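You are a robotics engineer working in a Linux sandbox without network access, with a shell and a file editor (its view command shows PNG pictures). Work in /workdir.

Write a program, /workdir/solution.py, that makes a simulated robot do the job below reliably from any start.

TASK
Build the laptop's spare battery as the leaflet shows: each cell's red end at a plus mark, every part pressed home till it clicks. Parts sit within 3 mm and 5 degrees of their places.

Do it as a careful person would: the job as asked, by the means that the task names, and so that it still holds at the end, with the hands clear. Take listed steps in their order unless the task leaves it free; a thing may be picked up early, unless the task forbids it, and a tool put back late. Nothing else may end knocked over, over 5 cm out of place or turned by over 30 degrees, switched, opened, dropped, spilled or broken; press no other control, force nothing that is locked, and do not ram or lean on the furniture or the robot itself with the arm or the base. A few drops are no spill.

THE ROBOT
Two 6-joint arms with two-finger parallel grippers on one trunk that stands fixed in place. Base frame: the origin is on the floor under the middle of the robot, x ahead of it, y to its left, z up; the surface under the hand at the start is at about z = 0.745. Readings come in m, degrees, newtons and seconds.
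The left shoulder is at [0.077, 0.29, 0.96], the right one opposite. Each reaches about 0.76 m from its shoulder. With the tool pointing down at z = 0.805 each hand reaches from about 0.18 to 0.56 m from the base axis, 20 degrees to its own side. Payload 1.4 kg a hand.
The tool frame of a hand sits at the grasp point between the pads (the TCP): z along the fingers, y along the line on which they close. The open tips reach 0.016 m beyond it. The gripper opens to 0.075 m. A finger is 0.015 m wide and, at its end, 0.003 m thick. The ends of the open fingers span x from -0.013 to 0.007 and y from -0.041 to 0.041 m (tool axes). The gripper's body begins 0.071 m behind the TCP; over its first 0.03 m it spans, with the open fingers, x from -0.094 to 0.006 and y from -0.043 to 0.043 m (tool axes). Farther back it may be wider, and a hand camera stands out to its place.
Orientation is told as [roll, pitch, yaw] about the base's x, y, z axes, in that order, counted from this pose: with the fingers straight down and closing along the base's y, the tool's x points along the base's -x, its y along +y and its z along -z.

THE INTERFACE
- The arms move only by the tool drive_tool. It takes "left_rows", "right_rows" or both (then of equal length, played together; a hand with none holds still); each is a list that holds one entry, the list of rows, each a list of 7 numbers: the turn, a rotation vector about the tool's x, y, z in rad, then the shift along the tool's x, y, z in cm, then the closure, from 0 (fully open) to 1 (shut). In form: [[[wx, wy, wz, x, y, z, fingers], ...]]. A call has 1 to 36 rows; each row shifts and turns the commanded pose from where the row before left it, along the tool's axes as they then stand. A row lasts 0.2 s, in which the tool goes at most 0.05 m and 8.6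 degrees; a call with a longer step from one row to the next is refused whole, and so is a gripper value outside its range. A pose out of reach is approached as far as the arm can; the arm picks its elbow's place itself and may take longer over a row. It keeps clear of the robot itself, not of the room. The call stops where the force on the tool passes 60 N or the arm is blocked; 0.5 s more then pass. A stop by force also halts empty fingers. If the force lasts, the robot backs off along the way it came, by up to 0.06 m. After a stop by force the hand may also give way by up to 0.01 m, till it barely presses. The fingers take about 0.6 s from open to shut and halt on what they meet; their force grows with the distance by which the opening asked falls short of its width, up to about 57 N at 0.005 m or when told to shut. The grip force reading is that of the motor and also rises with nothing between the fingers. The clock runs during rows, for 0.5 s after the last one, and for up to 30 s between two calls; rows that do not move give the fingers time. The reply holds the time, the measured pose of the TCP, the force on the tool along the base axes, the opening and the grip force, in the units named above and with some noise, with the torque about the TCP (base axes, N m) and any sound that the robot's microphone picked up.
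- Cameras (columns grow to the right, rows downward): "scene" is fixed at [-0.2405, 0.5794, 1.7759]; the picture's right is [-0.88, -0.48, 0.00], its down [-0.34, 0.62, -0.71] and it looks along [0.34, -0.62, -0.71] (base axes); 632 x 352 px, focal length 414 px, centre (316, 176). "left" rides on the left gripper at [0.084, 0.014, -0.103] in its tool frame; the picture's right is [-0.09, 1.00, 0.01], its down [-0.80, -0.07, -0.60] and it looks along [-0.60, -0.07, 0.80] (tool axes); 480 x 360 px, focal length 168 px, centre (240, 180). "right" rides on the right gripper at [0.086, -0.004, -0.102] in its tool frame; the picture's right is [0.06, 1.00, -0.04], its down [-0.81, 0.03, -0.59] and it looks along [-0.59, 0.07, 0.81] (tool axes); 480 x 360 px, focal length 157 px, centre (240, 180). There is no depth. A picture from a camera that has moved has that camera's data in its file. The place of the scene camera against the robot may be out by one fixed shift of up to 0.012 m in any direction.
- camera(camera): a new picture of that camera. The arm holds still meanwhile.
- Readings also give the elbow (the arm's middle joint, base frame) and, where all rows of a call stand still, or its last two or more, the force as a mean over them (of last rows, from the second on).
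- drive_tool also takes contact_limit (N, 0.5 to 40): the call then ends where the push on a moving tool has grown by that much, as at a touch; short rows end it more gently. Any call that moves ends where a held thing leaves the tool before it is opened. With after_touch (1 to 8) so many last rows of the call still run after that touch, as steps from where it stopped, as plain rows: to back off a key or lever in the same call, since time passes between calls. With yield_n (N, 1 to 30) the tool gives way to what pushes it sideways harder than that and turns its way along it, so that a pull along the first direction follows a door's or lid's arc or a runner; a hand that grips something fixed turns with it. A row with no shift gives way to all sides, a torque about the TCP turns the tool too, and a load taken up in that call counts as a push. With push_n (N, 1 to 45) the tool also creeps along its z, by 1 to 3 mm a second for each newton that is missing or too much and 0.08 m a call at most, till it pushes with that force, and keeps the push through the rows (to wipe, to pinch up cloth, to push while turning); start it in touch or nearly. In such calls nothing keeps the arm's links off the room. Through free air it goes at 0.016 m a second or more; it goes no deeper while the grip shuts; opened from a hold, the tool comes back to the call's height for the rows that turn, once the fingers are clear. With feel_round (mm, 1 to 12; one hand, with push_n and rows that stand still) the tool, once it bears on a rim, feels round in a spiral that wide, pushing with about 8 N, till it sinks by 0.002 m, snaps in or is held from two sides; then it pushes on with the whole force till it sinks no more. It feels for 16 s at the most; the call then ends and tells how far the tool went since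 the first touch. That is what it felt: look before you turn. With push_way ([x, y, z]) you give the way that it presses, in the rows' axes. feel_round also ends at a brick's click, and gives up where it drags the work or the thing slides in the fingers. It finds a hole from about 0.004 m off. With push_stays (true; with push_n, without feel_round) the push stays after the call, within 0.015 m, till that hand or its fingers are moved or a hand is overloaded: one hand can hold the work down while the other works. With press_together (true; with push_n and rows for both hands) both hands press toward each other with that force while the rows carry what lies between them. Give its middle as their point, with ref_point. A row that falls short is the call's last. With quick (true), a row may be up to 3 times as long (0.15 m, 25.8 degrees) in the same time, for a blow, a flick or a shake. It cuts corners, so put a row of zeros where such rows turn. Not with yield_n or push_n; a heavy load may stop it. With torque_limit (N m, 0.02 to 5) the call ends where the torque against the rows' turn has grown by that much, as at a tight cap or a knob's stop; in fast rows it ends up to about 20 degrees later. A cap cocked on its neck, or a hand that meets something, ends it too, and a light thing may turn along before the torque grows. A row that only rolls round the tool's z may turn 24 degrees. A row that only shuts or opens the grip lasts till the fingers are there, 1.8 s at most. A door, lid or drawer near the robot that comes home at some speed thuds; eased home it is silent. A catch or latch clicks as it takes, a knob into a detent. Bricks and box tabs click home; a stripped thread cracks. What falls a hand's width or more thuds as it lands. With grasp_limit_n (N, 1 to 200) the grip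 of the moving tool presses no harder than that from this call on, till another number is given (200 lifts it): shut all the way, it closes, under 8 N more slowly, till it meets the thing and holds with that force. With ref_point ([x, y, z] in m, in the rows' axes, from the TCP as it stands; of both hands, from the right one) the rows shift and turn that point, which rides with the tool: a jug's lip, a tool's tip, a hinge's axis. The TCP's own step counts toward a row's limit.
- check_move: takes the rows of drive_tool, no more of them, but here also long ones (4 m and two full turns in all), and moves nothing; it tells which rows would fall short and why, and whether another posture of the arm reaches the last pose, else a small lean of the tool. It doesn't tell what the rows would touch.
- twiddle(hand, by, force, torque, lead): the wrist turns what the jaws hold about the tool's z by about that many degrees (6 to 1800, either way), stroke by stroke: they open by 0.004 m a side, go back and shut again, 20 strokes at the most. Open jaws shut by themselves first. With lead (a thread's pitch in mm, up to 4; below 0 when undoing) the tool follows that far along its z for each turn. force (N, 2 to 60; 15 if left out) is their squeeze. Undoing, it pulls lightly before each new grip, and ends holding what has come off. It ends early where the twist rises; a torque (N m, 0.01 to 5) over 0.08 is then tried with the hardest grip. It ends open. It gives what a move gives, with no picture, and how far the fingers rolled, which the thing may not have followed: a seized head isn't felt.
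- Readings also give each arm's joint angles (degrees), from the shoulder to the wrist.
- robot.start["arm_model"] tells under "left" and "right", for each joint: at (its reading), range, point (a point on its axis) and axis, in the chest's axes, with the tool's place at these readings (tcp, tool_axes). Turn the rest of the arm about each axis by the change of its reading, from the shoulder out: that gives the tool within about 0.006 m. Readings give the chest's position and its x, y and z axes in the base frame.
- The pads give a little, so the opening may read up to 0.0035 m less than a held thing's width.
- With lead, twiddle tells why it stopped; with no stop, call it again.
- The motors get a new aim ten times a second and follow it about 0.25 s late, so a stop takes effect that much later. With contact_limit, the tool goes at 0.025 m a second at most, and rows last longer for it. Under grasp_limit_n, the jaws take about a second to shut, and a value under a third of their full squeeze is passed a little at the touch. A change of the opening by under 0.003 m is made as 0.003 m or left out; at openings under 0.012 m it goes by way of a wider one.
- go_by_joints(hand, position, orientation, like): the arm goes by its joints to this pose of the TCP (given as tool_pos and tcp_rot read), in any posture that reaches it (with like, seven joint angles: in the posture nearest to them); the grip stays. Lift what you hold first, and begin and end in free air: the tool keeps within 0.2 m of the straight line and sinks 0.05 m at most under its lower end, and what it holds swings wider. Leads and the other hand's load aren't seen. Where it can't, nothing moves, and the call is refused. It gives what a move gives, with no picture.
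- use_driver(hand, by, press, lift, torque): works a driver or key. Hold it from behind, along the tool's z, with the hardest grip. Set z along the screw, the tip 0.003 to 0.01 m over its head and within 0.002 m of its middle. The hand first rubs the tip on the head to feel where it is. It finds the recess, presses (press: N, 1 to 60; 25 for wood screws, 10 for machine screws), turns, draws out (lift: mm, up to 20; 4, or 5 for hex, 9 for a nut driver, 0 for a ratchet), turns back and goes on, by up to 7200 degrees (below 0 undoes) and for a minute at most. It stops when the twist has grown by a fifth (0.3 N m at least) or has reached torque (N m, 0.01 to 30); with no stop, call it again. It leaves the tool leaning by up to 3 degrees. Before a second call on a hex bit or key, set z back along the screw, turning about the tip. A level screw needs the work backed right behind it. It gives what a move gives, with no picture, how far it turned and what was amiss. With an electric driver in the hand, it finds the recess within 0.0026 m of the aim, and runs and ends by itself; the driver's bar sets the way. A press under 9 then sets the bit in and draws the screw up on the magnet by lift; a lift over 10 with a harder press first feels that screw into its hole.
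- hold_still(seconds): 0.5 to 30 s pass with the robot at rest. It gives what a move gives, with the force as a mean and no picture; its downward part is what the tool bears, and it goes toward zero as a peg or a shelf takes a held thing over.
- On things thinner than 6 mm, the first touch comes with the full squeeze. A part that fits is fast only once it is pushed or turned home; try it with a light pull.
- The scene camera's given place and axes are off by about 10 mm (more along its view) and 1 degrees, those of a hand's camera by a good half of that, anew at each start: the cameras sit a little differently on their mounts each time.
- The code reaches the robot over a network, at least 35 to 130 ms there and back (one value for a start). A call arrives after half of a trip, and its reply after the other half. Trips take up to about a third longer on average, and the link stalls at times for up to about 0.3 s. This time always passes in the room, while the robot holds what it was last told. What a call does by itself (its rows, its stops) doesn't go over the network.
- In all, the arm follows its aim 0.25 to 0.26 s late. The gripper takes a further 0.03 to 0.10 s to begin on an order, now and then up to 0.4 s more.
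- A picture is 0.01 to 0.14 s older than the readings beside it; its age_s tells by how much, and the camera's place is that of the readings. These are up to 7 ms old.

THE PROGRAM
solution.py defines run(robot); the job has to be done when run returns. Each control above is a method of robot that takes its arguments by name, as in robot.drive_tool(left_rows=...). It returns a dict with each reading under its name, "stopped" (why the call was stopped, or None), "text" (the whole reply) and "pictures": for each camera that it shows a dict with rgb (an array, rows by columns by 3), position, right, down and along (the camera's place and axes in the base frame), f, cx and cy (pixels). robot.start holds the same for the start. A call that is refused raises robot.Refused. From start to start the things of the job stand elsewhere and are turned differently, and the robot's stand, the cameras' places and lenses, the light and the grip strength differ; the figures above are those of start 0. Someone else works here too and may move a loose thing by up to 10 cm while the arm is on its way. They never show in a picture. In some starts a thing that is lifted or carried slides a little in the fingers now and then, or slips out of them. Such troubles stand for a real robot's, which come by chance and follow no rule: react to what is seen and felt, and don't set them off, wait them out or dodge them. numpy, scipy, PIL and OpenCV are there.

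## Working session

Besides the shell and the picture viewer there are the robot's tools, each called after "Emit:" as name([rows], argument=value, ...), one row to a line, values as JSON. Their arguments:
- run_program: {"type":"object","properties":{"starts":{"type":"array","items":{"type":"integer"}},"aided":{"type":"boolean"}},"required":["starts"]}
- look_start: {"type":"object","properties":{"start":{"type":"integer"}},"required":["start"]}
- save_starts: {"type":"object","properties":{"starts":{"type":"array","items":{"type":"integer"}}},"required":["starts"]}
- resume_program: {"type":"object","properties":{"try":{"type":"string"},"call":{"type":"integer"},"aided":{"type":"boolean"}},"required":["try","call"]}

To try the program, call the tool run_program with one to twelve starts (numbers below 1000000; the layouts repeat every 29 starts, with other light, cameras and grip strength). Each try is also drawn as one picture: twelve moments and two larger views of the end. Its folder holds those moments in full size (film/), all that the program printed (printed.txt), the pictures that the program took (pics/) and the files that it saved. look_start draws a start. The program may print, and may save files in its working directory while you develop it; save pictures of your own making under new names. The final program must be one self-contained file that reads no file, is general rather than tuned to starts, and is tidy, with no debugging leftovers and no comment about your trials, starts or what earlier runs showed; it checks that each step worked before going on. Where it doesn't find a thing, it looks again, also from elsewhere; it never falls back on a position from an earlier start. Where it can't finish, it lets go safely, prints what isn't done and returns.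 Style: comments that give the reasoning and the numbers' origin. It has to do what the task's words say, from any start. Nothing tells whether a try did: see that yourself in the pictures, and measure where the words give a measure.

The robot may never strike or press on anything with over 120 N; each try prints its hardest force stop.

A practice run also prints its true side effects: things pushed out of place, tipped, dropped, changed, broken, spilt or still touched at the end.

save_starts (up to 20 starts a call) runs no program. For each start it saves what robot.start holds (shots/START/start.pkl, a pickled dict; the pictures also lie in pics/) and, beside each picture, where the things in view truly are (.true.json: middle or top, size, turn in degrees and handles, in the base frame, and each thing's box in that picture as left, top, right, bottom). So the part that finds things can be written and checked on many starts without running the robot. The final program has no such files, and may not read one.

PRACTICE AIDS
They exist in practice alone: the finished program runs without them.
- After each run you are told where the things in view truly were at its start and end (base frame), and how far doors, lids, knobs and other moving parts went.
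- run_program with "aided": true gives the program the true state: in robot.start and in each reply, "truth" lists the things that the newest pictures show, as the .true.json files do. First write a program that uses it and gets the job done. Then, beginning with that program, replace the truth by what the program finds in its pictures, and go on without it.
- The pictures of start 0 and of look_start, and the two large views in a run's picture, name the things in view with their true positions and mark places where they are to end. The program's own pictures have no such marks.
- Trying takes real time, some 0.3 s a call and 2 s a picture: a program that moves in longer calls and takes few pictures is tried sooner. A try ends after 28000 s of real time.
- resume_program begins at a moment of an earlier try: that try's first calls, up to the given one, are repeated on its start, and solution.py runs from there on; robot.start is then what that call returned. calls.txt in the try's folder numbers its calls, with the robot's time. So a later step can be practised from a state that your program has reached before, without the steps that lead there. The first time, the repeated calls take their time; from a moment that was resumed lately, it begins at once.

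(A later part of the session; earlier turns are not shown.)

```bash
cd /workdir && ls && cmp solution.py dev/final_v3.py && wc -l src/*.py && cat src/70_bench.py
```

```text
__pycache__
dev
pics
runs
shots
solution.py
src
start0
v
  114 src/10_geometry.py
  120 src/20_shapes.py
  198 src/30_vision.py
  168 src/40_model.py
  218 src/50_arm.py
  122 src/60_find.py
  312 src/70_bench.py
  517 src/80_job.py
 1769 total
# ---------------------------------------------------------------- looking round the bench

# The share of its outline by which an upright thing is known again, with and without its marks in sight.
# Cells in a row and the connector's faces look alike, so these need their marks; glare can hide half the lid.
LEAST_SHARES = {'shell': (.45, .55), 'cell': (.55, np.inf), 'guard board': (.55, .85),
                'connector': (.55, np.inf), 'lid': (.4, .55)}


class Bench:
    """What is known of the things on the bench, and how the arms move over it and look at it."""

    def __init__(self, robot):
        self.arms = Arm(robot, 'left'), Arm(robot, 'right')
        self.calibration = Calibration([arm.model for arm in self.arms])
        self.things, self.seated, self.blocked, self.plus_ends = [], [], [], (1,) * 6
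        self.shell, self.lost = None, {}  # lost: the things that have gone missing, by kind
        self.jig = shift([.44, 0, self.board]) @ turn(-90 * DEG * Z)  # straight ahead, till the shell is seen

    @property
    def board(self):
        return self.calibration.board

    @property
    def unit(self):
        """The length of a millimetre of the shapes."""
        return self.calibration.scale * MM

    def shape_of(self, kind):
        solids = SOLIDS[kind]()
        if kind == 'shell':
            solids = shell_solids(self.plus_ends)
            solids += [(carry(seat, corners) / self.unit, material)
                       for thing, seat in self.seated for _, corners, material in thing.shape.solids]
        return Shape(solids, self.calibration.scale, gap=2. if kind in ('shell', 'lid') else 1.)

    def loose(self, kind):
        return [thing for thing in self.things if thing.kind == kind]

    def besides(self, thing):
        """The known things other than this one or an earlier sighting of it."""
        return [other for other in self.things
                if other.kind != thing.kind or thing.kind == 'cell' and apart(other.pose, thing.pose) > 14 * MM]

    def others(self, thing):
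        return [(other.shape, other.pose) for other in self.besides(thing)]

    def touches_shell(self, points, within=2):
        return self.shell.shape.distance(carry(inverse(self.shell.pose), points)) < within * MM

    def learn(self, thing):
        """Note a thing newly seen, and drop the older sightings that it rules out."""
        self.things = [other for other in self.besides(thing) if other.kind == 'shell'
                       or thing.shape.distance(carry(inverse(thing.pose), [other.pose[:3, 3]])) > 0] + [thing]
        for surplus in self.loose('cell')[::-1][max(0, 6 - len(self.seated)):]:
            self.things.remove(surplus)
        if thing.kind == 'shell':
            self.shell = thing

    # ---- moving over the bench

    def room(self, arm, pose, opening=None):
        """Above zero where the arm reaches the pose with its hand and load clear of trunk and leaflet."""
        leaflet_gap = (self.jig[0, 3] + .19 - arm.outline(pose, opening)[:, 0].max()) / MM
        gap = min(leaflet_gap, arm.body_gap(pose, opening))
        return min(arm.model.margin(pose) - 3, gap / 5)  # a degree is about 5 mm

    def height(self, arm, pose):
        """Millimetres from the board up to the hand and its load."""
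        return (arm.outline(pose)[:, 2].min() - self.board) / MM

    def cross(self, arm, goal):
        """Go by way of 50 mm over the board; nothing on it is higher than 35 mm."""
        rise, sink = (max(0, 50 - self.height(arm, pose)) for pose in (arm.pose, goal))
        if rise > 5:
            arm.withdraw(rise)
        arm.swing(raised(goal, sink), lambda pose: self.room(arm, pose))
        if sink > 0:
            arm.steer(goal)

    def park(self, arm):
        if not arm.parked:
            self.cross(arm, shift([.3, .46 * arm.sign, 1.]) @ FINGERS_DOWN)
            arm.parked = True

    def travel(self, arm, goal):
        if arm.model.margin(goal) < -2:
            raise Trouble(f'the {arm.side} arm does not reach')
        self.park(self.arms[arm is self.arms[0]])
        arm.parked = False
        self.cross(arm, goal)

    def look_at(self, arm, target, distance, yaw, lean=(0, 0)):
        """A view with the target in the free upper half of the picture, from as near to the wish as may be."""
        outward = heading(target - arm.model.base)
        changes = sorted(itertools.product(range(-20, 50, 5), range(-180, 180, 10)),
                         key=lambda change: abs(change[0]) + .6 * abs(change[1]))
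        for away, (pitch, spin) in itertools.product((distance, distance + .03, distance + .06), changes):
            pose = (turn(outward * Z) @ turn(-pitch * DEG * Y) @ turn((arm.sign * yaw + spin) * DEG * Z)
                    @ turn(np.r_[lean, 0] * (arm.sign, 1, 1) * DEG) @ FINGERS_DOWN)
            pose[:3, 3] = target - carry(pose, arm.model.mount[:3, 3] + away * np.array([-.28, 0, .96]))
            if self.room(arm, pose) > 0 and self.height(arm, pose) > 36 and arm.body_gap(pose) > 15:
                with contextlib.suppress(Trouble):  # if the arm falls short, the view from there will do
                    self.travel(arm, pose)
                return arm.look()
        raise Trouble('there is no place to look from')

    # ---- recognising things

    def match(self, view, thing, cov):
        others = self.others(thing)
        firsts = thing.pose, seek(view, thing.shape, thing.pose, cov, others)[1]
        fits = [Fit(view, thing.shape, thing.pose, cov, others, first) for first in firsts]
        fit = max(fits, key=lambda fit: fit.share)
        fit.marks = marks_match(view, thing.shape, fit.pose, *MARKS[thing.kind], others)
        return fit

    def watch(self, view, thing, degrees=.3, millimetres=.6):
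        """Refine a thing's pose, which may have drifted by about that much.  Tells whether it is still there."""
        fit = self.match(view, thing, thing.cov + doubt(thing.pose, degrees, millimetres))
        note(' watch', view.n, thing.kind, fit.share, fit.marks, step_between(thing.pose, fit.pose) / U)
        with_marks, without = LEAST_SHARES[thing.kind]
        if fit.share < (with_marks if fit.marks > .3 or thing.pose[2, 2] < .8 else without):
            return False
        thing.pose, thing.cov = fit.pose, fit.cov
        return True

    def places(self, view, kind):
        """Likely places on or near the board (0.8 by 0.3 m) that no known part takes up."""
        taken = [(thing.shape, self.shell.pose @ seat) for thing, seat in self.seated if kind != 'shell']
        taken += [(thing.shape, thing.pose) for thing in self.things if thing.kind not in (kind, 'shell')]
        return [place for place in sweep(view, kind, self.board, self.calibration.scale)
                if (abs(carry(inverse(self.jig), place[:3, 3]) + .04 * Y)[:2] < (.5, .23)).all()
                and all(shape.distance(carry(inverse(pose), [place[:3, 3]])) > 3 * MM for shape, pose in taken)]

    def either_way(self, view, kind, shape, guess):
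        """Fits of a long thing that lies about there, one for each way round."""
        cov = doubt(guess, 3, (6, 6, 12)) if kind == 'shell' else doubt(guess, (.3, 2, 5), (5, 4, 4), guess)
        return [self.match(view, Thing(kind, shape, guess @ turn(angle * Z)), cov) for angle in (0, np.pi)]

    def census(self, view, kind):
        """Note the shell, the lid or the cells in the view.  Tells whether there were any."""
        def least_marks(fit):
            """Once parts are in the shell, they may hide its marks; it is then known by its place as well."""
            return .6 if kind != 'shell' else -1 if self.seated and apart(fit.pose, self.jig) < .15 else .2

        shape, fits = self.shape_of(kind), []
        for place in self.places(view, kind)[:8 if kind == 'cell' else 4]:
            guess = frame(place[:3, :3], [*place[:2, 3], self.board - shape.low[2]])
            if kind == 'cell' and self.touches_shell([guess[:3, 3]]):  # on a catch it lies about 10 mm higher
                ray = view.camera[:3, 3] - guess[:3, 3]
                guess = shift(ray / ray[2] * 10 * MM) @ guess
            fits += self.either_way(view, kind, shape, guess)
            first = max(fits[-2:], key=lambda fit: fit.share)
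            if kind == 'shell' and first.share > .4:  # its bays look alike, and a lid in line seems to lengthen it
                for bays in np.arange(-4, 5) / 3:
                    fits += self.either_way(view, kind, shape, first.pose @ shift(bays * BAY * self.unit * X))
        for fit in fits: note(' census', view.n, kind, fit.share, fit.marks, fit.pose[:3, 3] / MM)
        found = [fit for fit in fits if fit.share > .62 and fit.marks > least_marks(fit)]
        for fit in sorted(found, key=lambda fit: fit.share + fit.marks):
            self.learn(Thing(kind, shape, fit.pose, fit.cov))
        return bool(found)

    def levels(self, spot):
        """Heights over the board (mm) at which a part may rest there: also in or on the shell, or on the table."""
        if self.touches_shell([spot + 8 * MM * Z]):
            return 0, 7, 14
        return (0, -12) if abs(carry(inverse(self.jig), spot)[1] + .04) > .13 else (0,)

    def identify(self, arm, kind, place):
        """Look closely at a small part from side after side, till one pose explains the pictures best."""
        sample = Thing(kind, self.shape_of(kind), place)
        for count, yaw in enumerate((20, -70, 110, -25, 65), 1):
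            view = self.look_at(arm, place[:3, 3], .165, yaw)
            if self.touches_shell([place[:3, 3]], 25):
                self.watch(view, self.shell, (.3, .3, 1), (2.5, 2.5, .7))
            if count == 1:
                near = [other for other in self.places(view, kind) if apart(other, place) < 25 * MM]
                spot = np.r_[np.mean([other[:2, 3] for other in near[:2] or [place]], 0), self.board]
                ray = spot - view.camera[:3, 3]
                poses = [sample.resting(up, spot + ray / ray[2] * level * MM, angle * DEG)
                         for up, level, angle in itertools.product(UPS[kind], self.levels(spot), range(0, 360, 30))]
                merits = {Thing(kind, sample.shape, pose, doubt(pose, (2, 2, 10), (6, 6, 5))): 0 for pose in poses}
            for rival in merits:
                fit = self.match(view, rival, rival.cov + doubt(rival.pose, .5, 1.5))
                rival.pose, rival.cov = fit.pose, fit.cov
                sunk = -rival.shape.distance(carry(inverse(fit.pose) @ self.shell.pose, self.shell.shape.points))
                merits[rival] += (fit.share + fit.marks) * (sunk < 3.5 * MM)  # no wall can run through it
            ranked = []
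            for rival in sorted(merits, key=merits.get, reverse=True):
                if all(norm(step_between(rival.pose, other.pose)[:3]) > 20 * DEG for other in ranked):
                    ranked.append(rival)
            if count > 1:  # a single view can mislead, as when a face in shade is darker than the board
                merits = {rival: merits[rival] for rival in ranked[:12]}
            # Which way round it is about its own upright matters only once it has been stood up.
            upright = ranked[0].pose[:3, 2]
            rivals = [rival for rival in ranked[1:12] if upright[2] > .8 or rival.pose[:3, 2] @ upright < .9]
            best, second = merits[ranked[0]], max(map(merits.get, rivals), default=0)
            note(' identify', view.n, kind, np.array([merits[r] for r in ranked[:4]]) * 10, ranked[0].pose[2, :3], ranked[0].pose[:3, 3] / MM)
            if best < .6 * count:
                break
            if count > 1 and best > .7 * count + .25 and best > second + max(.35, 1.1 / count):
                self.learn(ranked[0])
                return True
        return False

    def lookouts(self, side):
        """Targets and yaws whose views together cover the board's left (1) or right (-1) half."""
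        return [(carry(self.jig, (-x * side, y, 0)), yaw)
                for x, y, yaw in ((.28, -.1, 0), (.28, .04, 0), (.34, -.03, 70), (.2, -.06, -50))]

    def search(self, kind, near=None):
        """Look for a loose thing of the kind: round the given point first, then all over the board."""
        def turn_of(candidate):
            """The shell's tabs and marks look like small parts, so they wait, as do places already tried."""
            rank, place = candidate
            rank += 4 * self.touches_shell([place[:3, 3]], 12) + 3 * sum(apart(place, other) < .025 for other in tried)
            return rank - 7 * (last_seen and apart(place, shift(near)) < .04)

        last_seen, tried = near is not None, []
        if not last_seen:  # the cells are laid out to the left of the shell, the other parts to its right
            near = self.lookouts(1 if kind == 'cell' else -1)[0][0]
        near = np.r_[near[:2], self.board]
        lookouts = sorted(self.lookouts(1) + self.lookouts(-1), key=lambda lookout: norm(lookout[0] - near))
        for target, yaw in [(near, 20), (near - .09 * X, 20), (near + .09 * X, 20), *lookouts]:
            arm = next((arm for arm in self.arms if arm.held), self.arms[int(target[1] < 0)])
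            with contextlib.suppress(Trouble):  # a view that can't be had is left out
                view = self.look_at(arm, target, .3, yaw)
                if kind in ('guard board', 'connector'):
                    for _, place in sorted(enumerate(self.places(view, kind)), key=turn_of)[:2]:
                        if self.identify(arm, kind, place):
                            return
                        tried.append(place)
                elif self.census(view, kind) and (kind != 'cell' or len(self.loose(kind) + self.seated) >= 6):
                    return
        if kind != 'cell' or not self.loose(kind):
            raise Trouble(f'no {kind} was found')

    # ---- calibrating

    def sight(self, view, thing, degrees, millimetres):
        """Add a view of a thing at rest to the calibration.  Tells whether it was there."""
        fit = self.match(view, thing, doubt(thing.pose, degrees, millimetres))
        note(' sight', view.n, thing.kind, fit.share, fit.marks)
        if fit.share > .55:
            self.calibration.add(view, thing, fit)
        return fit.share > .55

    def measure_fingers(self, views):
        """The fingers stay put in the picture, so the brighter values of many views show them on a clean ground."""
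        view = copy.copy(views[-1])
        view.rgb = np.percentile([other.rgb for other in views], 75, axis=0).astype('f4')
        shape, view.fingers = view.fingers, Shape([block((0, 2), (0, 2), (-300, -302), FINGER)])
        cov = doubt(view.tool, .4, (3, 3, 6), view.camera)
        fit = Fit(view, shape, view.tool, cov, first=seek(view, shape, view.tool, cov, tries=4000)[1])
        note('fingers', fit.share, step_between(view.tool, fit.pose)[3:] / MM)
        self.calibration.add_fingers(view, fit)

    def calibrate(self, arm):
        """View the shell from postures that differ in every joint, then the parts on the arm's own side."""
        views = []
        for yaw, distance, *lean in ((35, .29, 0, 0), (60, .2, 0, -15), (100, .2, 15, 0), (70, .18, -15, -20),
                                     (20, .18, 20, 15), (-20, .21, -20, -25), (-50, .17, 0, 0), (-95, .19, 15, 10),
                                     (-55, .19, 0, -30)):
            view = self.look_at(arm, self.shell.pose[:3, 3], distance, yaw, lean)
            if not self.sight(view, self.shell, *((2, 6) if views else (3, 16))) and self.census(view, 'shell'):
                self.sight(view, self.shell, 1, 2)
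            self.calibration.solve(2)
            views.append(view)
        self.measure_fingers(views)
        self.calibration.solve()
        kind = 'cell' if arm.sign > 0 else 'lid'
        views = [self.look_at(arm, target, .28, yaw) for target, yaw in self.lookouts(arm.sign)[::-1]]
        for view in views:
            self.census(view, kind)
        for view, thing in itertools.product(views, self.loose(kind)):
            self.sight(view, thing, 2, 4)
        self.calibration.solve(4)
        note(arm.side, arm.model.errors / np.r_[[DEG] * 3, [MM] * 3, [DEG] * 12], self.calibration.scale * 100, self.board / MM, self.shell.pose[2, 3] / MM)

    def read_plus_marks(self):
        """In each bay the plus mark is the redder one of the two.  Tells whether that was plain in all of them."""
        spots = np.array([[(x + 24 * way, y, 2.4) for way in (1, -1)] for x, y in cell_bays()]) * self.unit
        redness = np.zeros((6, 2))
        for view, thing, _, _ in self.calibration.sightings:
            if thing.kind == 'shell' and apart(thing.pose, self.shell.pose) < .02:
                redness += np.log(view.colours(view.pixels(carry(thing.pose, spots))) + 15) @ KEYS[RED]
        leads = redness @ (1, -1)
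        note('plus', leads)
        plain = abs(leads).min() > .3 * abs(leads).max()
        if plain:
            self.plus_ends = np.sign(leads)
        return plain

    def survey(self):
        for _ in range(2):  # a bay without a plus mark means that the shell's place has been mistaken
            self.things, self.calibration.sightings = [], []
            self.search('shell', self.jig[:3, 3])
            self.jig = self.shell.pose
            for arm in self.arms:
                self.calibrate(arm)
                self.jig = self.shell.pose
            if self.read_plus_marks():
                break
        else:
            raise Trouble('the plus marks could not be read')
        for thing in self.things:
            thing.shape = self.shape_of(thing.kind)
        for kind in ('guard board', 'connector'):  # found now, so that nothing gets set down on them
            with contextlib.suppress(Trouble):
                self.search(kind)
```

```bash
cd /workdir && cat src/80_job.py
```

```text
# ---------------------------------------------------------------- the job

STEEPEST = 37  # degrees of tilt at which the gripper's body or its camera comes down to the tips' level
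REGRIP = 7  # the cost of a stop on the board: as much as a tilt of 40 degrees

# Grips on each kind: the part's axis along which the fingers close and the side they come from, its width
# there, the height of the point between the pads and how far the tips reach beyond it (mm), and the tilts
# to choose from.  Only the first grip leaves the fingers room in the shell; the others serve on the board.
SLIGHT_TILTS, ALL_TILTS = range(-30, 31, 10), np.arange(-15, 16) * 11.4
GRIPS = {'cell': [(Y, Z, 18.2, 0, 2.5, SLIGHT_TILTS)], 'lid': [(Y, Z, 55.3, 1, 4, SLIGHT_TILTS)],
         'guard board': [(Y, Z, 19.6, 2.5, 2.5, ALL_TILTS[9:-9]), (X, Z, 12, 3, 2.5, SLIGHT_TILTS),
                         (Y, Z, 40, -6.5, 4, ALL_TILTS[abs(ALL_TILTS) > 70])],
         'connector': [(Y, Z, 22, 5, 1.5, SLIGHT_TILTS), (Y, Z, 22, 2.5, 1.5, ALL_TILTS),
                       (X, Z, 14.3, 2.5, 1.5, ALL_TILTS), (Z, X, 17.7, 1.5, 1.5, SLIGHT_TILTS)]}
# Heights over its seat (mm) at which each kind rests on the shell's rim and on its catch, and the
# degrees by which it is dipped lengthwise and crosswise.  The lid goes round the rim, not into it.
POCKETS = {'cell': (13.5, 6, (7, 0, 0)), 'guard board': (5.3, 1, (12, 5, 0)),
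           'connector': (8.5, 6, (0, 10, 0)), 'lid': (5.7, 1, (-1, -4, 0))}
CATCH = {kind: catch for kind, (_, catch, _) in POCKETS.items()}


class Grip:
    def __init__(self, arm, axis, up, width, height, depth, tilt, aside=0, fits_shell=True):
        self.arm, self.width, self.fits_shell = arm, width, fits_shell and not aside
        upright = frame(np.c_[np.cross(up, axis), axis, -up], height * up)
        self.tool = upright @ shift(aside * X) @ turn(tilt * DEG * Y) @ shift((depth - TIP) * Z)  # in the part's frame

    def tool_at(self, pose, roll=0):
        """The tool's pose on a part at that pose, with the hand leaning sideways by `roll` degrees."""
        return turned(pose, roll * DEG * np.cross((pose @ self.tool)[:3, 1], -Z)) @ self.tool


class Tuck:
    """A way into a pocket: one corner is dipped in and drawn against the walls, which lines the part up."""

    def __init__(self, thing, seat, way, roll):
        rim, self.catch, dips = POCKETS[thing.kind]
        drops = np.abs(dips) * DEG * thing.shape.high / MM
        self.clear = rim + drops.sum()  # the low corner is level with the rim
        self.dipped = self.clear - min(4.5, *2 * drops[drops > 0])  # no deeper than with a high edge on the rim
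        self.seat, self.way = seat, np.array(way)
        self.roll = turn((roll * X + 2.5 * Y * (thing.kind == 'connector')) * DEG)  # its foot has to miss the sill
        self.lean, self.foot = np.cross(Z, self.way * dips) * DEG, Z * thing.shape.low[2]

    def pose(self, height, along=0, leaning=1):
        """The part's pose in the shell's frame: `height` mm over its seat and `along` mm beyond the walls."""
        foot = shift((self.way * along + Z * height) * MM + self.foot)
        return self.seat @ foot @ turn(self.lean * leaning) @ shift(-self.foot) @ self.roll


def tilt_of(tool):
    """Degrees by which the tool is pitched from the vertical about the line on which it closes."""
    return np.arctan2(tool[2, 0], -tool[2, 2]) / DEG


def weakness(arm, tool):
    """The cost of a posture in which the arm can't press with 50 N; catches take up to 38 N."""
    return max(0, 50 - arm.model.hardest_push(tool)) / 3


def release_pose(thing, spot, hold):
    """The tool's pose for setting a thing down, and by how many degrees the thing has to tip over from there."""
    tool = spot @ inverse(hold)
    excess = tilt_of(tool) - np.clip(tilt_of(tool), 2 - STEEPEST, STEEPEST - 2)
    pose = turned(spot, -excess * DEG * tool[:3, 1])
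    lowest = [carry(each, thing.shape.points)[:, 2].min() for each in (spot, pose)]
    return shift(Z * (lowest[0] - lowest[1])) @ pose @ inverse(hold), abs(excess)


class Job(Bench):
    """Chooses grips, and carries each part from where it lies into its seat."""

    def __init__(self, robot):
        super().__init__(robot)
        self.failed_grips, self.last_grip = [], 0  # by their numbers; after a failure another grip is preferred

    def seats(self):
        """The kinds and their seats in the shell, in the leaflet's order."""
        seats = [('cell', (x, y, 11.5), way) for (x, y), way in zip(cell_bays(), self.plus_ends)]
        seats += [('guard board', (95.8, 0, 13), 1), ('connector', (115.2, 0, 11.2), 1), ('lid', (0, 0, 14), 1)]
        return [(kind, frame(np.diag([way, way, 1]), np.multiply(at, self.unit))) for kind, at, way in seats]

    # ---- planning

    def grips(self, thing, aside=0):
        return [Grip(arm, axis * way, up, *np.multiply(sizes, self.unit), tilt, aside, number == 0)
                for number, (axis, up, *sizes, tilts) in enumerate(GRIPS[thing.kind])
                for arm, way, tilt in itertools.product(self.arms, (1, -1), tilts)]

    def clearance(self, thing, tool, opening):
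        """Millimetres from the hand to the nearest other thing."""
        points = carry(tool, hand_points(opening))
        return min((shape.distance(carry(inverse(pose), points)) / MM for shape, pose in self.others(thing)
                    if apart(pose, tool) < shape.high[0] + .16), default=99)

    def effort(self, thing, grip, tool):
        """The cost of having the tool there: upright, well within reach and with room round the fingers is best."""
        if abs(tilt_of(tool)) > STEEPEST or abs(tool[2, 1]) > .4:
            return np.inf
        opening = grip.width + 5 * MM
        if any(self.room(grip.arm, raised(tool, height), opening) < 0 for height in (0, 50)):
            return np.inf
        clear = self.clearance(thing, tool, opening - MM)
        if clear < -1:
            return np.inf
        cramped = 1 / (clear + 2) + 1 / grip.arm.model.margin(tool) + 3 / (grip.arm.body_gap(tool, opening) + 1)
        return (tilt_of(tool) / 15)**2 + 10 * abs(tool[2, 1]) + 10 * cramped

    def best_roll(self, thing, grip, pose):
        """(cost, roll) of the grip on the thing at that pose, with the least sideways lean that works.

        A cell that slips out of a leaning hand is sent rolling, so a detour is better than that.
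        """
        for roll in (0, 10, -10, 20, -20) if grip.width < .03 else (0, 6, -6):  # or the lower tip meets the board
            cost = self.effort(thing, grip, grip.tool_at(pose, roll))
            if cost < np.inf:
                return cost + 1.5 * abs(roll) * (thing.kind == 'cell'), roll
        return np.inf, 0

    def free_places(self, thing):
        """Places for setting a thing down, on the bare strip of the board between the jig and the robot."""
        places = [np.r_[carry(self.jig, (x, y, 0))[:2], self.board]
                  for y in (-.105, -.14) for x in (0, .08, -.07, .16, .24)]
        taken = self.others(thing) + [(thing.shape, spot) for spot in self.blocked]
        gaps = [min(shape.distance(carry(inverse(pose), [place + 10 * MM * Z])) for shape, pose in taken)
                for place in places]
        return [place for place, gap in zip(places, gaps) if gap > min(.055, max(gaps) - MM)]

    def spots(self, thing, up):
        for place, yaw in itertools.product(self.free_places(thing)[:5], range(0, 360, 30)):
            spot = thing.resting(up, place, heading(self.jig[:3, 0]) + yaw * DEG)
            points = carry(spot, thing.shape.points[::5])
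            if all(shape.distance(carry(inverse(pose), points)) > 12 * MM for shape, pose in self.others(thing)):
                yield spot

    def release_effort(self, thing, grip, spot):
        most = {'guard board': 36, 'connector': 24}.get(thing.kind, 0)  # they fall back from 54 and 39 degrees
        if abs(tilt_of(spot @ grip.tool)) > STEEPEST - 2 + most:
            return np.inf
        tool, tipping = release_pose(thing, spot, inverse(grip.tool))
        return self.effort(thing, grip, tool) + tipping / 10

    def best_tuck(self, thing, grip, seat):
        """(cost, the tucks that work).  The shell's connector end is open, so parts are drawn against the other."""
        if not grip.fits_shell:
            return np.inf, []
        ways = {'cell': (X, -X), 'lid': (X + Y, X - Y)}.get(thing.kind, (Y - X, -X - Y))
        drift = step_between(self.jig, self.shell.pose)[3:]  # a draw drags the shell a little: best back to its place
        for roll in (0, 10, -10) if thing.kind == 'cell' else (0,):
            costs = {}
            for tuck in (Tuck(thing, seat, way, roll) for way in ways):
                tools = [self.shell.pose @ tuck.pose(tuck.catch, 0, leaning) @ grip.tool for leaning in (0, 1)]
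                costs[tuck] = .75 * sum(self.effort(thing, grip, tool) for tool in tools) + drift @ tuck.way / .01
                costs[tuck] += (thing.kind != 'cell') * weakness(grip.arm, tools[0])
            if min(costs.values()) < np.inf:
                break
        return min(costs.values()), [tuck for tuck in sorted(costs, key=costs.get) if costs[tuck] < np.inf]

    def plan(self, thing, seat):
        """The first move of the cheapest way to the seat: (grip, roll in picking, tuck, spot on the board or None).

        A thing goes by way of the board when it has to be turned over, turned round or handed on.
        """
        def reaches(grip):
            return self.best_roll(thing, grip, thing.pose)[0] < np.inf

        grips = self.grips(thing)
        for aside in (4 * MM, 8 * MM):  # at the edge of the reach it is taken off its middle, by half a pad at most
            if not any(map(reaches, grips)):
                grips += filter(reaches, self.grips(thing, aside) + self.grips(thing, -aside))
        picks, rolls = zip(*[self.best_roll(thing, grip, thing.pose) for grip in grips])
        puts, tucks = zip(*[self.best_tuck(thing, grip, seat) for grip in grips])
        picks = picks + 2 * np.array([self.failed_grips.count(number) for number in range(len(grips))])
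        onward = np.array(puts)  # the cost of all that follows each grip
        if min(picks + onward) > min(picks) + min(puts) + REGRIP:
            ups = [up for n, up in enumerate(UPS[thing.kind]) if n < 2 or up @ thing.pose[2, :3] > .9]
            spots = [spot for up in ups for spot in self.spots(thing, up)]
            downs = np.array([[self.release_effort(thing, grip, spot) for spot in spots] for grip in grips])
            again = np.array([[self.effort(thing, grip, spot @ grip.tool) for spot in spots] for grip in grips])
            for _ in range(3):
                by_spot = downs + REGRIP + (again + onward[:, None]).min(0)
                onward = np.minimum(puts, by_spot.min(1, initial=np.inf))
        best = self.last_grip = np.argmin(picks + onward)
        note('PLAN', thing.kind, picks[best], onward[best], grips[best].arm.side, grips[best].tool[:3, 1], tilt_of(grips[best].tool_at(thing.pose)), rolls[best], onward[best] < puts[best])
        if picks[best] + onward[best] == np.inf:
            for other in self.loose(thing.kind):  # what seems to be in the way may have been moved since
                self.forget(other)
            raise Trouble(f'no hand can take the {thing.kind} where it lies')
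        spot = spots[by_spot[best].argmin()] if onward[best] < puts[best] else None
        return grips[best], rolls[best], tucks[best], spot

    def handiest(self, things, seat):
        """Of several like things, the one that goes into the seat most easily."""
        grips = self.grips(things[0])
        puts = np.array([self.best_tuck(things[0], grip, seat)[0] for grip in grips])
        picks = [[self.best_roll(thing, grip, thing.pose)[0] for grip in grips] for thing in things]
        return things[(picks + np.minimum(puts, puts.min() + 1.5 * REGRIP)).min(1).argmin()]

    # ---- handling

    def confirm(self, view, thing, degrees=.3, millimetres=.6):
        """Like watch, but a thing that has gone is forgotten, so that it will be searched for."""
        if not self.watch(view, thing, degrees, millimetres) and not self.watch(view, thing, 4, 5):
            self.forget(thing)
            raise Trouble(f'the {thing.kind} is not where it was')

    def forget(self, thing):
        self.things = [other for other in self.things if other is not thing]
        self.lost[thing.kind] = thing

    def watch_held(self, arm):
        """Measure how the thing sits in the fingers: as before, unless a slide or a swing explains it much better."""
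        view, thing = arm.look(), arm.held
        swing = 7 if thing.kind in ('cell', 'lid') else 3  # short parts offer little lever for that
        merits = {}
        for degrees, millimetres, handicap in ((.2, .2, 0), (.5, (1, .5, 4), .15), ((1, swing, 1), (3, .5, 3), .3)):
            fit = self.match(view, thing, thing.cov + doubt(thing.pose, degrees, millimetres, view.tool))
            merits[fit] = fit.share - handicap
        fit = max(merits, key=merits.get)
        note(' held', view.n, *[each.share for each in merits], list(merits).index(fit), step_between(thing.pose, fit.pose) / U)
        if fit.share > .45:  # glare can hide most of the outline
            thing.pose, thing.cov, arm.hold = fit.pose, fit.cov, inverse(view.tool) @ fit.pose
        return view

    def pick(self, thing, grip, roll):
        """Take the thing up.  If it sticks in the shell and that comes along, lower both again and say no."""
        arm = grip.arm
        for slack in (14, 9, 5):
            goal, opening = grip.tool_at(thing.pose, roll), grip.width + slack * MM
            if self.clearance(thing, goal, opening) > 2 and self.room(arm, goal, opening) > 0:
                break
        arm.set_opening(grip.width + slack * MM)
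        self.travel(arm, raised(grip.tool_at(thing.pose, roll), 50))
        self.confirm(arm.look(), thing, (.5, .5, 3), (3, 3, 1))
        arm.descend(grip.tool_at(thing.pose, roll), (30, 20))
        self.confirm(arm.look(), thing)
        note('  z', (thing.pose[2, 3] - self.board) / self.unit)
        goal = grip.tool_at(thing.pose, roll)
        arm.descend(goal, (12,))
        arm.settle(raised(goal, 12), slack / 6)
        arm.descend(goal, (5, 1))
        arm.settle(goal, 1.5)
        for _ in range(3):
            arm.set_opening(0, grasp_limit_n=40)
            note(' grip', arm.opening / MM, grip.width / MM, step_between(goal, arm.pose) / U)
            if arm.opening < grip.width + 1.5 * MM:
                break
            arm.set_opening(grip.width + slack * MM)  # the tips met a rail beside the thing: try a little higher
            arm.creep_up(1.5)
        if not -3.5 * MM < arm.opening - grip.width < 1.5 * MM:  # the pads give by up to 3.5 mm
            arm.set_opening(grip.width + slack * MM)
            self.forget(thing)
            raise Trouble(f'the fingers did not close on the {thing.kind}')
        # The pads centre the thing and square it; along them it stays as it lay.
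        miss = step_between(arm.pose, goal) * (0, 1, 0, 1, 0, 1)
        arm.held, arm.grip, arm.hold = thing, grip, stepped(np.eye(4), miss) @ inverse(grip.tool)
        thing.cov = doubt(arm.hold, (.7, 2, .7), (1.5, .6, .6))
        if self.touches_shell(carry(thing.pose, thing.shape.points)):
            arm.withdraw(14)
            if not self.watch(arm.look(), self.shell, (.2, .2, 1), (3, 3, .5)) and thing.kind != 'lid':
                arm.lower(goal)
                return False
        arm.withdraw(45)
        self.watch_held(arm)
        return True

    def release(self, arm, slack):
        thing = arm.held
        thing.pose, arm.held = arm.pose @ arm.hold, None
        thing.cov = doubt(thing.pose, 2, 1.5)
        with contextlib.suppress(Trouble):
            arm.ease_off()
        arm.set_opening(arm.grip.width + slack * MM)
        if arm.opening < arm.grip.width + (slack - 1) * MM:  # spread against the walls, they would lift the shell
            arm.set_opening((arm.opening + arm.grip.width) / 2)
        arm.withdraw(22, Z - arm.pose[2, 1] * arm.pose[:3, 1])  # along the pads, so that they hook nothing

    def set_down(self, arm, spot):
        thing = arm.held
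        tool, tipping = release_pose(thing, spot, arm.hold)
        self.travel(arm, raised(tool, 25))
        arm.descend(tool, (10, 4, 1))
        arm.settle(tool, 3)
        if arm.pose[2, 3] > tool[2, 3] + 9 * MM:  # the lowest part stands 13 mm high
            self.blocked.append(spot)
            raise Trouble(f'something is in the way of the {thing.kind}')
        if tipping:  # it will have to be seen how it has come to lie
            self.forget(thing)
        self.release(arm, 12)
        thing.pose, thing.cov = spot, doubt(spot, (.5, .5, 4), (4, 4, 1))

    def find_seat(self, view, millimetres):
        """Follow the shell, which slides about in its jig but keeps its height."""
        shell = self.shell
        shell.cov = shell.cov + doubt(shell.pose, (.2, .2, millimetres / 3), (millimetres, millimetres, .5))
        if not self.watch(view, shell, 0, 0) and not self.watch(view, shell, 2, 5):
            self.lost['shell'] = shell
            raise Trouble('the shell is not where it was')

    def tuck_in(self, arm, tuck, beyond):
        """One try at laying the held thing into its pocket.  Gives the height (mm) over its seat at which it rests."""
        def goal(*place):
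            return self.shell.pose @ tuck.pose(*place) @ inverse(arm.hold)

        def offset():
            return step_between(self.shell.pose @ tuck.seat, arm.pose @ arm.hold)

        covers = arm.held.kind == 'lid'  # from right above, the lid hides the shell
        above = goal(tuck.clear + 23, -3)
        asides = [shift(covers * y * self.shell.pose[:3, 1]) @ above for y in (-.075, .075)]
        self.travel(arm, max(asides, key=lambda pose: min(-1, self.room(arm, pose))))
        self.find_seat(self.watch_held(arm), 2.5)
        if covers:
            arm.line(above)
        arm.descend(goal(tuck.clear, -3), (16, 10))
        view = self.watch_held(arm)
        if not covers:
            self.find_seat(view, .6)
        arm.settle(goal(tuck.clear + 5, -3), .8)
        note('  over', tuck.way, offset() / U, tell(self, arm.held, tuck.seat))
        arm.descend(goal(tuck.dipped, -3), (6, 3, 0, -1))
        note('  dip', tuck.dipped, offset()[3:] / MM, arm.force, tell(self, arm.held, tuck.seat))
        for _ in range(5):
            arm.steer(goal(tuck.dipped + 1, beyond), 2.5)
        note('  drawn', offset()[3:] / MM, arm.force, tell(self, arm.held, tuck.seat))
        arm.lower(goal(tuck.catch, beyond, arm.held.kind != 'cell'))  # a slanting cell is too long for its bay
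        note('  low', offset()[3:] / MM, arm.force, tell(self, arm.held, tuck.seat))
        arm.level(goal(0, 0, 0))
        self.bear_down(arm, 5)
        note('  level', offset() / U, arm.force, tell(self, arm.held, tuck.seat))
        height = offset()[5] / MM
        if arm.held.kind == 'connector':  # on the rim it would stand only 2.5 mm higher, so look as well
            self.find_seat(self.watch_held(arm), 2.5)
            note('  seen', offset() / U, tell(self, arm.held, tuck.seat))
            height += 2.5 * (norm(offset()[3:5]) > 2 * MM)
        return height

    def insert(self, arm, tucks):
        """Lay the held thing into its pocket, drawing it farther, and to the other side, at each new try."""
        beyond = 2.5 if arm.held.kind == 'cell' else 3.5
        for attempt, tuck in zip(range(6), itertools.cycle(tucks)):
            if self.tuck_in(arm, tuck, beyond + attempt / 2) < tuck.catch + 2.5 + attempt / 2 or self.clicked():
                return
        raise Trouble(f'the {arm.held.kind} did not go into its pocket')

    def bear_down(self, arm, newtons):
        """The connector's pocket has only a low sill at the front, so the grip keeps it against the back wall."""
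        back = min(6, .5 * newtons) if arm.held and arm.held.kind == 'connector' else 0
        arm.push(newtons, -back * self.shell.pose[:3, 0])

    def push_home(self, arm, most):
        with contextlib.suppress(Trouble):  # a stop means that the arm can push no harder
            for newtons in range(12, most + 1, 10):
                if not self.clicked():
                    self.bear_down(arm, newtons)
                    note('  push', newtons, arm.force, tell(self, *self.now))

    def slide_back(self, arm):
        """A shell that lies on top of its rails has no stop against the draws, so the lid takes it back lengthwise."""
        start, back = arm.pose, self.shell.pose[:3, 0] * step_between(self.shell.pose, self.jig)[3]
        for goal in straight(start, shift(back) @ start, DEG, 4 * MM):
            arm.steer(goal)
            note('  back', arm.pose[:3, 3] / MM, arm.force, tell(self, *self.now))
        self.shell.pose = shift((arm.pose - start)[:3, 3] * (1, 1, 0)) @ self.shell.pose

    def push_and_release(self, arm, tuck):
        thing = arm.held
        try:
            if thing.kind != 'cell':  # the fingertips beside a cell would meet the walls first
                self.push_home(arm, 42)
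                if not self.clicked():  # the soft wrist bends under the push: ease off and set it straight
                    self.bear_down(arm, 4)
                    arm.level(self.shell.pose @ tuck.pose(0) @ inverse(arm.hold))
                    self.push_home(arm, 52)
            if thing.kind == 'lid' and apart(self.shell.pose, self.jig) > .025:  # half the way to being out of place
                arm.ease_off()
                self.slide_back(arm)
        finally:  # once pushed, the thing may stick, so it is never pulled back
            self.release(arm, 5)
            thing.pose = self.shell.pose @ tuck.pose(tuck.catch)

    def lies_in(self, thing, seat):
        """Whether the thing lies the right way round in its pocket, if not yet home."""
        local = inverse(self.shell.pose @ seat) @ thing.pose
        note('  lies', thing.kind, step_between(np.eye(4), local) / U, tell(self, thing, seat))
        x, y, height = local[:3, 3] / MM
        if thing.kind == 'cell':  # with an end on a tab, it would be 13.8 mm high there
            return local[0, 0] > .985 and np.hypot(x / 2, y) < 3 and height + 32 * abs(local[2, 0]) < 12.5
        return local.diagonal().min() > .985 and np.hypot(x, y) < 3 and height < CATCH[thing.kind] + 4

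    def press(self, thing, seat):
        """Press on the thing's top with the fingertips, harder and harder, till it clicks."""
        width, catch, costs = {'cell': 6, 'lid': 30}.get(thing.kind, 9) * MM, CATCH[thing.kind], {}
        pose = raised(self.shell.pose @ seat, catch)
        for arm, way, tilt in itertools.product(self.arms, (1, -1), SLIGHT_TILTS):
            grip = Grip(arm, way * Y, Z, width, thing.shape.high[2], 0, tilt)
            cost, roll = self.best_roll(thing, grip, pose)
            tool = grip.tool_at(pose, roll)
            detour = norm(step_between(arm.pose, tool)[:3]) / 2 + arm.parked
            costs[grip, roll] = cost + abs(tilt) / 2 + weakness(arm, tool) + detour
        grip, roll = min(costs, key=costs.get)
        note('PRESS', costs[grip, roll], grip.arm.side, tilt_of(grip.tool_at(pose)), roll)
        if costs[grip, roll] == np.inf:
            raise Trouble(f'no hand can press the {thing.kind} home')
        arm = grip.arm
        self.travel(arm, raised(grip.tool_at(self.shell.pose @ seat, roll), 30))
        for most in (22, 32, 32, 52, 52) if thing.kind == 'cell' else (52, 52):
            view = arm.look()
            if thing.kind != 'lid':
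                local = inverse(self.shell.pose) @ thing.pose
                self.find_seat(view, 2.5)
                thing.pose = self.shell.pose @ local
            self.confirm(view, thing, 3, 2)
            if not self.lies_in(thing, seat):
                raise Trouble(f'the {thing.kind} lies askew')
            # A thing that has tipped wedges under a press on its middle, but comes free under one on its high end.
            slope = (inverse(self.shell.pose) @ thing.pose)[2, 0]
            spot = X * np.sign(slope) * (abs(slope) * thing.shape.high[0] > 2 * MM) * .6 * thing.shape.high
            goal = grip.tool_at(self.shell.pose @ seat @ shift(spot), roll)
            arm.set_opening(0 if roll and thing.kind != 'cell' else width)  # leaning, only one tip meets a flat top
            arm.descend(goal, (catch + 12, catch + 6))
            arm.settle(raised(goal, catch + 4), 1)
            arm.lower(raised(goal, catch))
            note('  touch', spot[0] / MM, step_between(goal, arm.pose) / U, tell(self, thing, seat))
            self.push_home(arm, most)
            arm.withdraw(30)
            if self.clicked():
                return
            arm.set_opening(.035)
        raise Trouble(f'the {thing.kind} did not click home')

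    def clicked(self):
        return sum(arm.clicks for arm in self.arms) > 0

    def put_away(self, arm):
        """Set down what the hand holds, wherever that is easiest."""
        thing = arm.held
        if thing and arm.opening < arm.grip.width - 5 * MM:
            thing.pose, arm.held = arm.pose @ arm.hold, None
            self.forget(thing)
        elif thing:
            spots = [spot for up in UPS[thing.kind] for spot in self.spots(thing, up)]
            if not spots:
                raise Trouble(f'there is no free place for the {thing.kind}')
            self.set_down(arm, min(spots, key=lambda spot: self.release_effort(thing, arm.grip, spot)))
            self.forget(thing)  # it may have been misjudged, so it is to be recognised afresh

    def advance(self, kind, seat):
        """One move toward having a part of that kind in the seat."""
        for arm in self.arms:
            self.put_away(arm)
        missing = [each for each in ('shell', kind) if each in self.lost or not self.loose(each)]
        for each in missing:
            self.search(each, self.lost.pop(each).pose[:3, 3] if each in self.lost else None)
        thing = self.handiest(self.lying_at(kind, seat) or self.loose(kind), seat)
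        self.now = thing, seat  # note(
        if missing and self.lying_at(kind, seat):  # just found there, it may be in its pocket already
            return self.press(thing, seat)
        grip, roll, tucks, spot = self.plan(thing, seat)
        if self.pick(thing, grip, roll):
            if spot is not None:
                return self.set_down(grip.arm, spot)
            self.insert(grip.arm, tucks)
        self.push_and_release(grip.arm, Tuck(thing, seat, 0 * X, 0))
        if not self.clicked():
            self.press(thing, seat)

    def lying_at(self, kind, seat):
        return [thing for thing in self.loose(kind) if apart(thing.pose, self.shell.pose @ seat) < .04]

    def install(self, kind, seat):
        for arm in self.arms:
            arm.clicks = 0
        self.failed_grips, self.last_grip = [], 0
        for _ in range(10):
            try:
                self.advance(kind, seat)
            except Trouble as trouble:
                note('TROUBLE', ROBOT.n, trouble)
                print(f'Setback with the {kind}: {trouble}.')
                self.failed_grips.append(self.last_grip)
            if self.clicked():
                break
        else:
            raise Trouble(f'ten moves did not bring the {kind} home')
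        for arm in self.arms:
            if arm.held:
                self.release(arm, 5)
        self.things = [thing for thing in self.things if thing not in self.lying_at(kind, seat)]
        self.seated.append((Thing(kind, self.shape_of(kind), seat), seat))
        self.shell.shape = self.shape_of('shell')
        for arm in self.arms:
            if not arm.parked and kind != 'lid':  # with the hand empty, the view of the shell is at its best
                arm.set_opening(.04)
                self.watch(arm.look(), self.shell, (.3, .3, 1), (2.5, 2.5, .7))

    def build(self):
        for kind, seat in self.seats()[len(self.seated):]:
            note('=====', kind, checkpoint(self))
            self.install(kind, seat)

    def clear_hands(self):
        for arm in sorted(self.arms, key=lambda arm: arm.held is None):
            for step in (self.put_away, self.put_away, self.park):
                with contextlib.suppress(Trouble):
                    step(arm)


def run(robot):
    job = Job(robot)
    try:
        job.survey()
        job.build()
        print('The battery is built: every part has clicked home.')
    except Trouble as trouble:
        print(f'Stopped: {trouble}.  Not fitted:', ', '.join(kind for kind, _ in job.seats()[len(job.seated):]))
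    job.clear_hands()
```

```bash
cd /workdir && cat dev/resume.sh dev/build.sh dev/final.sh dev/s.sh; ls dev; ls runs/056_start139 runs/055_start139; cat runs/055_start139/printed.txt; sed -n 640,680p runs/055_start139/calls.txt | cut -c1-200
```

```text
#!/bin/bash
# resume.sh RUN CALL [x.py]: dev build that continues from a checkpoint (x.py defines go(job))
cd /workdir
dev/build.sh
python3 - $1 $2 > /tmp/res.py <<'P'
import sys,base64,zlib,io
from dev.lib import *
from dev.lib import _P
j=restore(f'runs/{sys.argv[1]}/state{sys.argv[2]}.pkl');j.calibration.sightings=[];b=io.BytesIO();_P(b).dump(j)
print(f'''
def go(job): job.build(); job.clear_hands()
def experiment(robot):
    import base64, zlib, io
    job = restore(io.BytesIO(zlib.decompress(base64.b64decode({base64.b64encode(zlib.compress(b.getvalue()))}))))
    for a in job.arms:
        a.robot = robot; a.read(robot.start)
        if norm((a.reading - a.command)[:3, 3]) > .015: a.command = a.reading; a.parked = False; a.closure = 1 - a.opening / OPEN
    for t in job.things: t.shape = job.shape_of(t.kind)
    go(job)
''')
P
dev/build.sh /tmp/res.py $3
#!/bin/bash
# usage: build.sh [extra files...]  -> lib.py and solution.py (dev build)
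cd /workdir
cat src/*.py dev/aid.py > dev/lib.py
cat src/*.py dev/aid.py "$@" dev/wrap.py > solution.py
python3 -m py_compile solution.py
#!/bin/bash
cd /workdir
cat src/*.py | grep -v 'note(' > solution.py
python3 -m py_compile solution.py && wc -l solution.py && awk 'length>120{print FILENAME": "FNR": "length}' solution.py; grep -n "tell(\|checkpoint\|ROBOT\|view\.n\b\| U\b" solution.py
#!/bin/bash
cd /workdir; for d in runs/$1_*; do echo "--- $d"; grep "TROUBLE\|Stopped\|built\|pop\|thud\|Error\|reset\|short by" $d/log.txt | sed 's/; the commanded.*//' | cut -c1-170; grep "=====" $d/log.txt | awk '{printf "%s ", $(NF-2)}'; echo; done
aid.py
b.py
base.py
build.sh
c.py
cal.pkl
chk.py
close.pkl
cm.py
cp.py
cp2.py
cu.py
cu2.py
dr.py
drop.py
e1.py
e2.py
e3.py
e4.py
e5.py
e6.py
ed.py
esf.py
ev.py
ev2.py
ev3.py
ev4.py
far.pkl
feas.py
final.sh
final_v1.py
final_v2.py
final_v3.py
fing.pkl
fitm.py
fr.py
fr2.py
hv.py
id_base.pkl
id_unsigned.pkl
idb.py
idb0.py
idcases.pkl
idr.py
idt.py
jf.py
kin.py
kk.py
ks.py
ks2.py
ks3.py
l.sh
lay.pkl
lay.py
lib.py
lidt.py
lk.py
mg.py
mg2.py
mont.py
op.py
pm.py
q.py
resume.sh
rk.py
rk2.py
rk3.py
rk4.py
rk5.py
rk6.py
s.sh
sh.pkl
sh1.py
show.py
sw.py
t.py
t1.py
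t10.py
t2.py
t3.py
t4.py
t5.py
t6.py
t7.py
t8.py
t9.py
tb.py
tp.py
tp2.py
tr.py
trk.py
wrap.py
x1.py
x2.py
x3.py
x4.py
x5.py
x6.py
x7.py
x8.py
x_sync.py
runs/055_start139:
calls.txt
film
film.png
pics
printed.txt
solution.py

runs/056_start139:
calls.txt
film
film.png
log.pkl
log.txt
pics
printed.txt
solution.py
state204.pkl
state270.pkl
state339.pkl
state409.pkl
state507.pkl
state596.pkl
state645.pkl
state750.pkl
state78.pkl
state811.pkl
Setback with the cell: stopped in row 6 (left hand): the held thing left the tool.
Setback with the connector: stopped in row 3 (right hand): the held thing left the tool.
Setback with the connector: the connector is not where it was.
Setback with the connector: the fingers did not close on the connector.
Setback with the connector: the connector is not where it was.
Setback with the connector: the fingers did not close on the connector.
Setback with the connector: the connector is not where it was.
Setback with the connector: the fingers did not close on the connector.
Setback with the connector: the connector is not where it was.
Setback with the connector: the fingers did not close on the connector.
Setback with the connector: the connector is not where it was.
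Stopped: ten moves did not bring the connector home.  Not fitted: connector, lid
640 930.5 s drive_tool
641 931.3 s drive_tool
642 934.0 s drive_tool
643 934.1 s camera
644 935.8 s drive_tool
645 936.9 s drive_tool
646 937.0 s camera
647 938.3 s drive_tool
648 939.2 s drive_tool
649 940.2 s drive_tool
650 941.0 s drive_tool
651 942.9 s drive_tool
652 944.7 s drive_tool
653 945.5 s drive_tool
654 945.5 s camera
655 949.4 s drive_tool
656 951.2 s drive_tool
657 952.4 s drive_tool
658 953.2 s go_by_joints
659 954.5 s drive_tool
660 955.3 s drive_tool
661 957.5 s drive_tool
662 957.5 s camera
663 959.8 s drive_tool
664 959.8 s camera
665 970.1 s drive_tool
666 970.2 s camera
667 988.2 s drive_tool
668 988.3 s camera
669 1008.1 s drive_tool
670 1008.2 s camera
671 1014.6 s drive_tool
672 1014.7 s camera
673 1035.1 s drive_tool
674 1038.7 s drive_tool
675 1039.7 s drive_tool
676 1039.7 s camera
677 1042.5 s drive_tool
678 1042.6 s camera
679 1044.9 s drive_tool
680 1044.9 s camera
```

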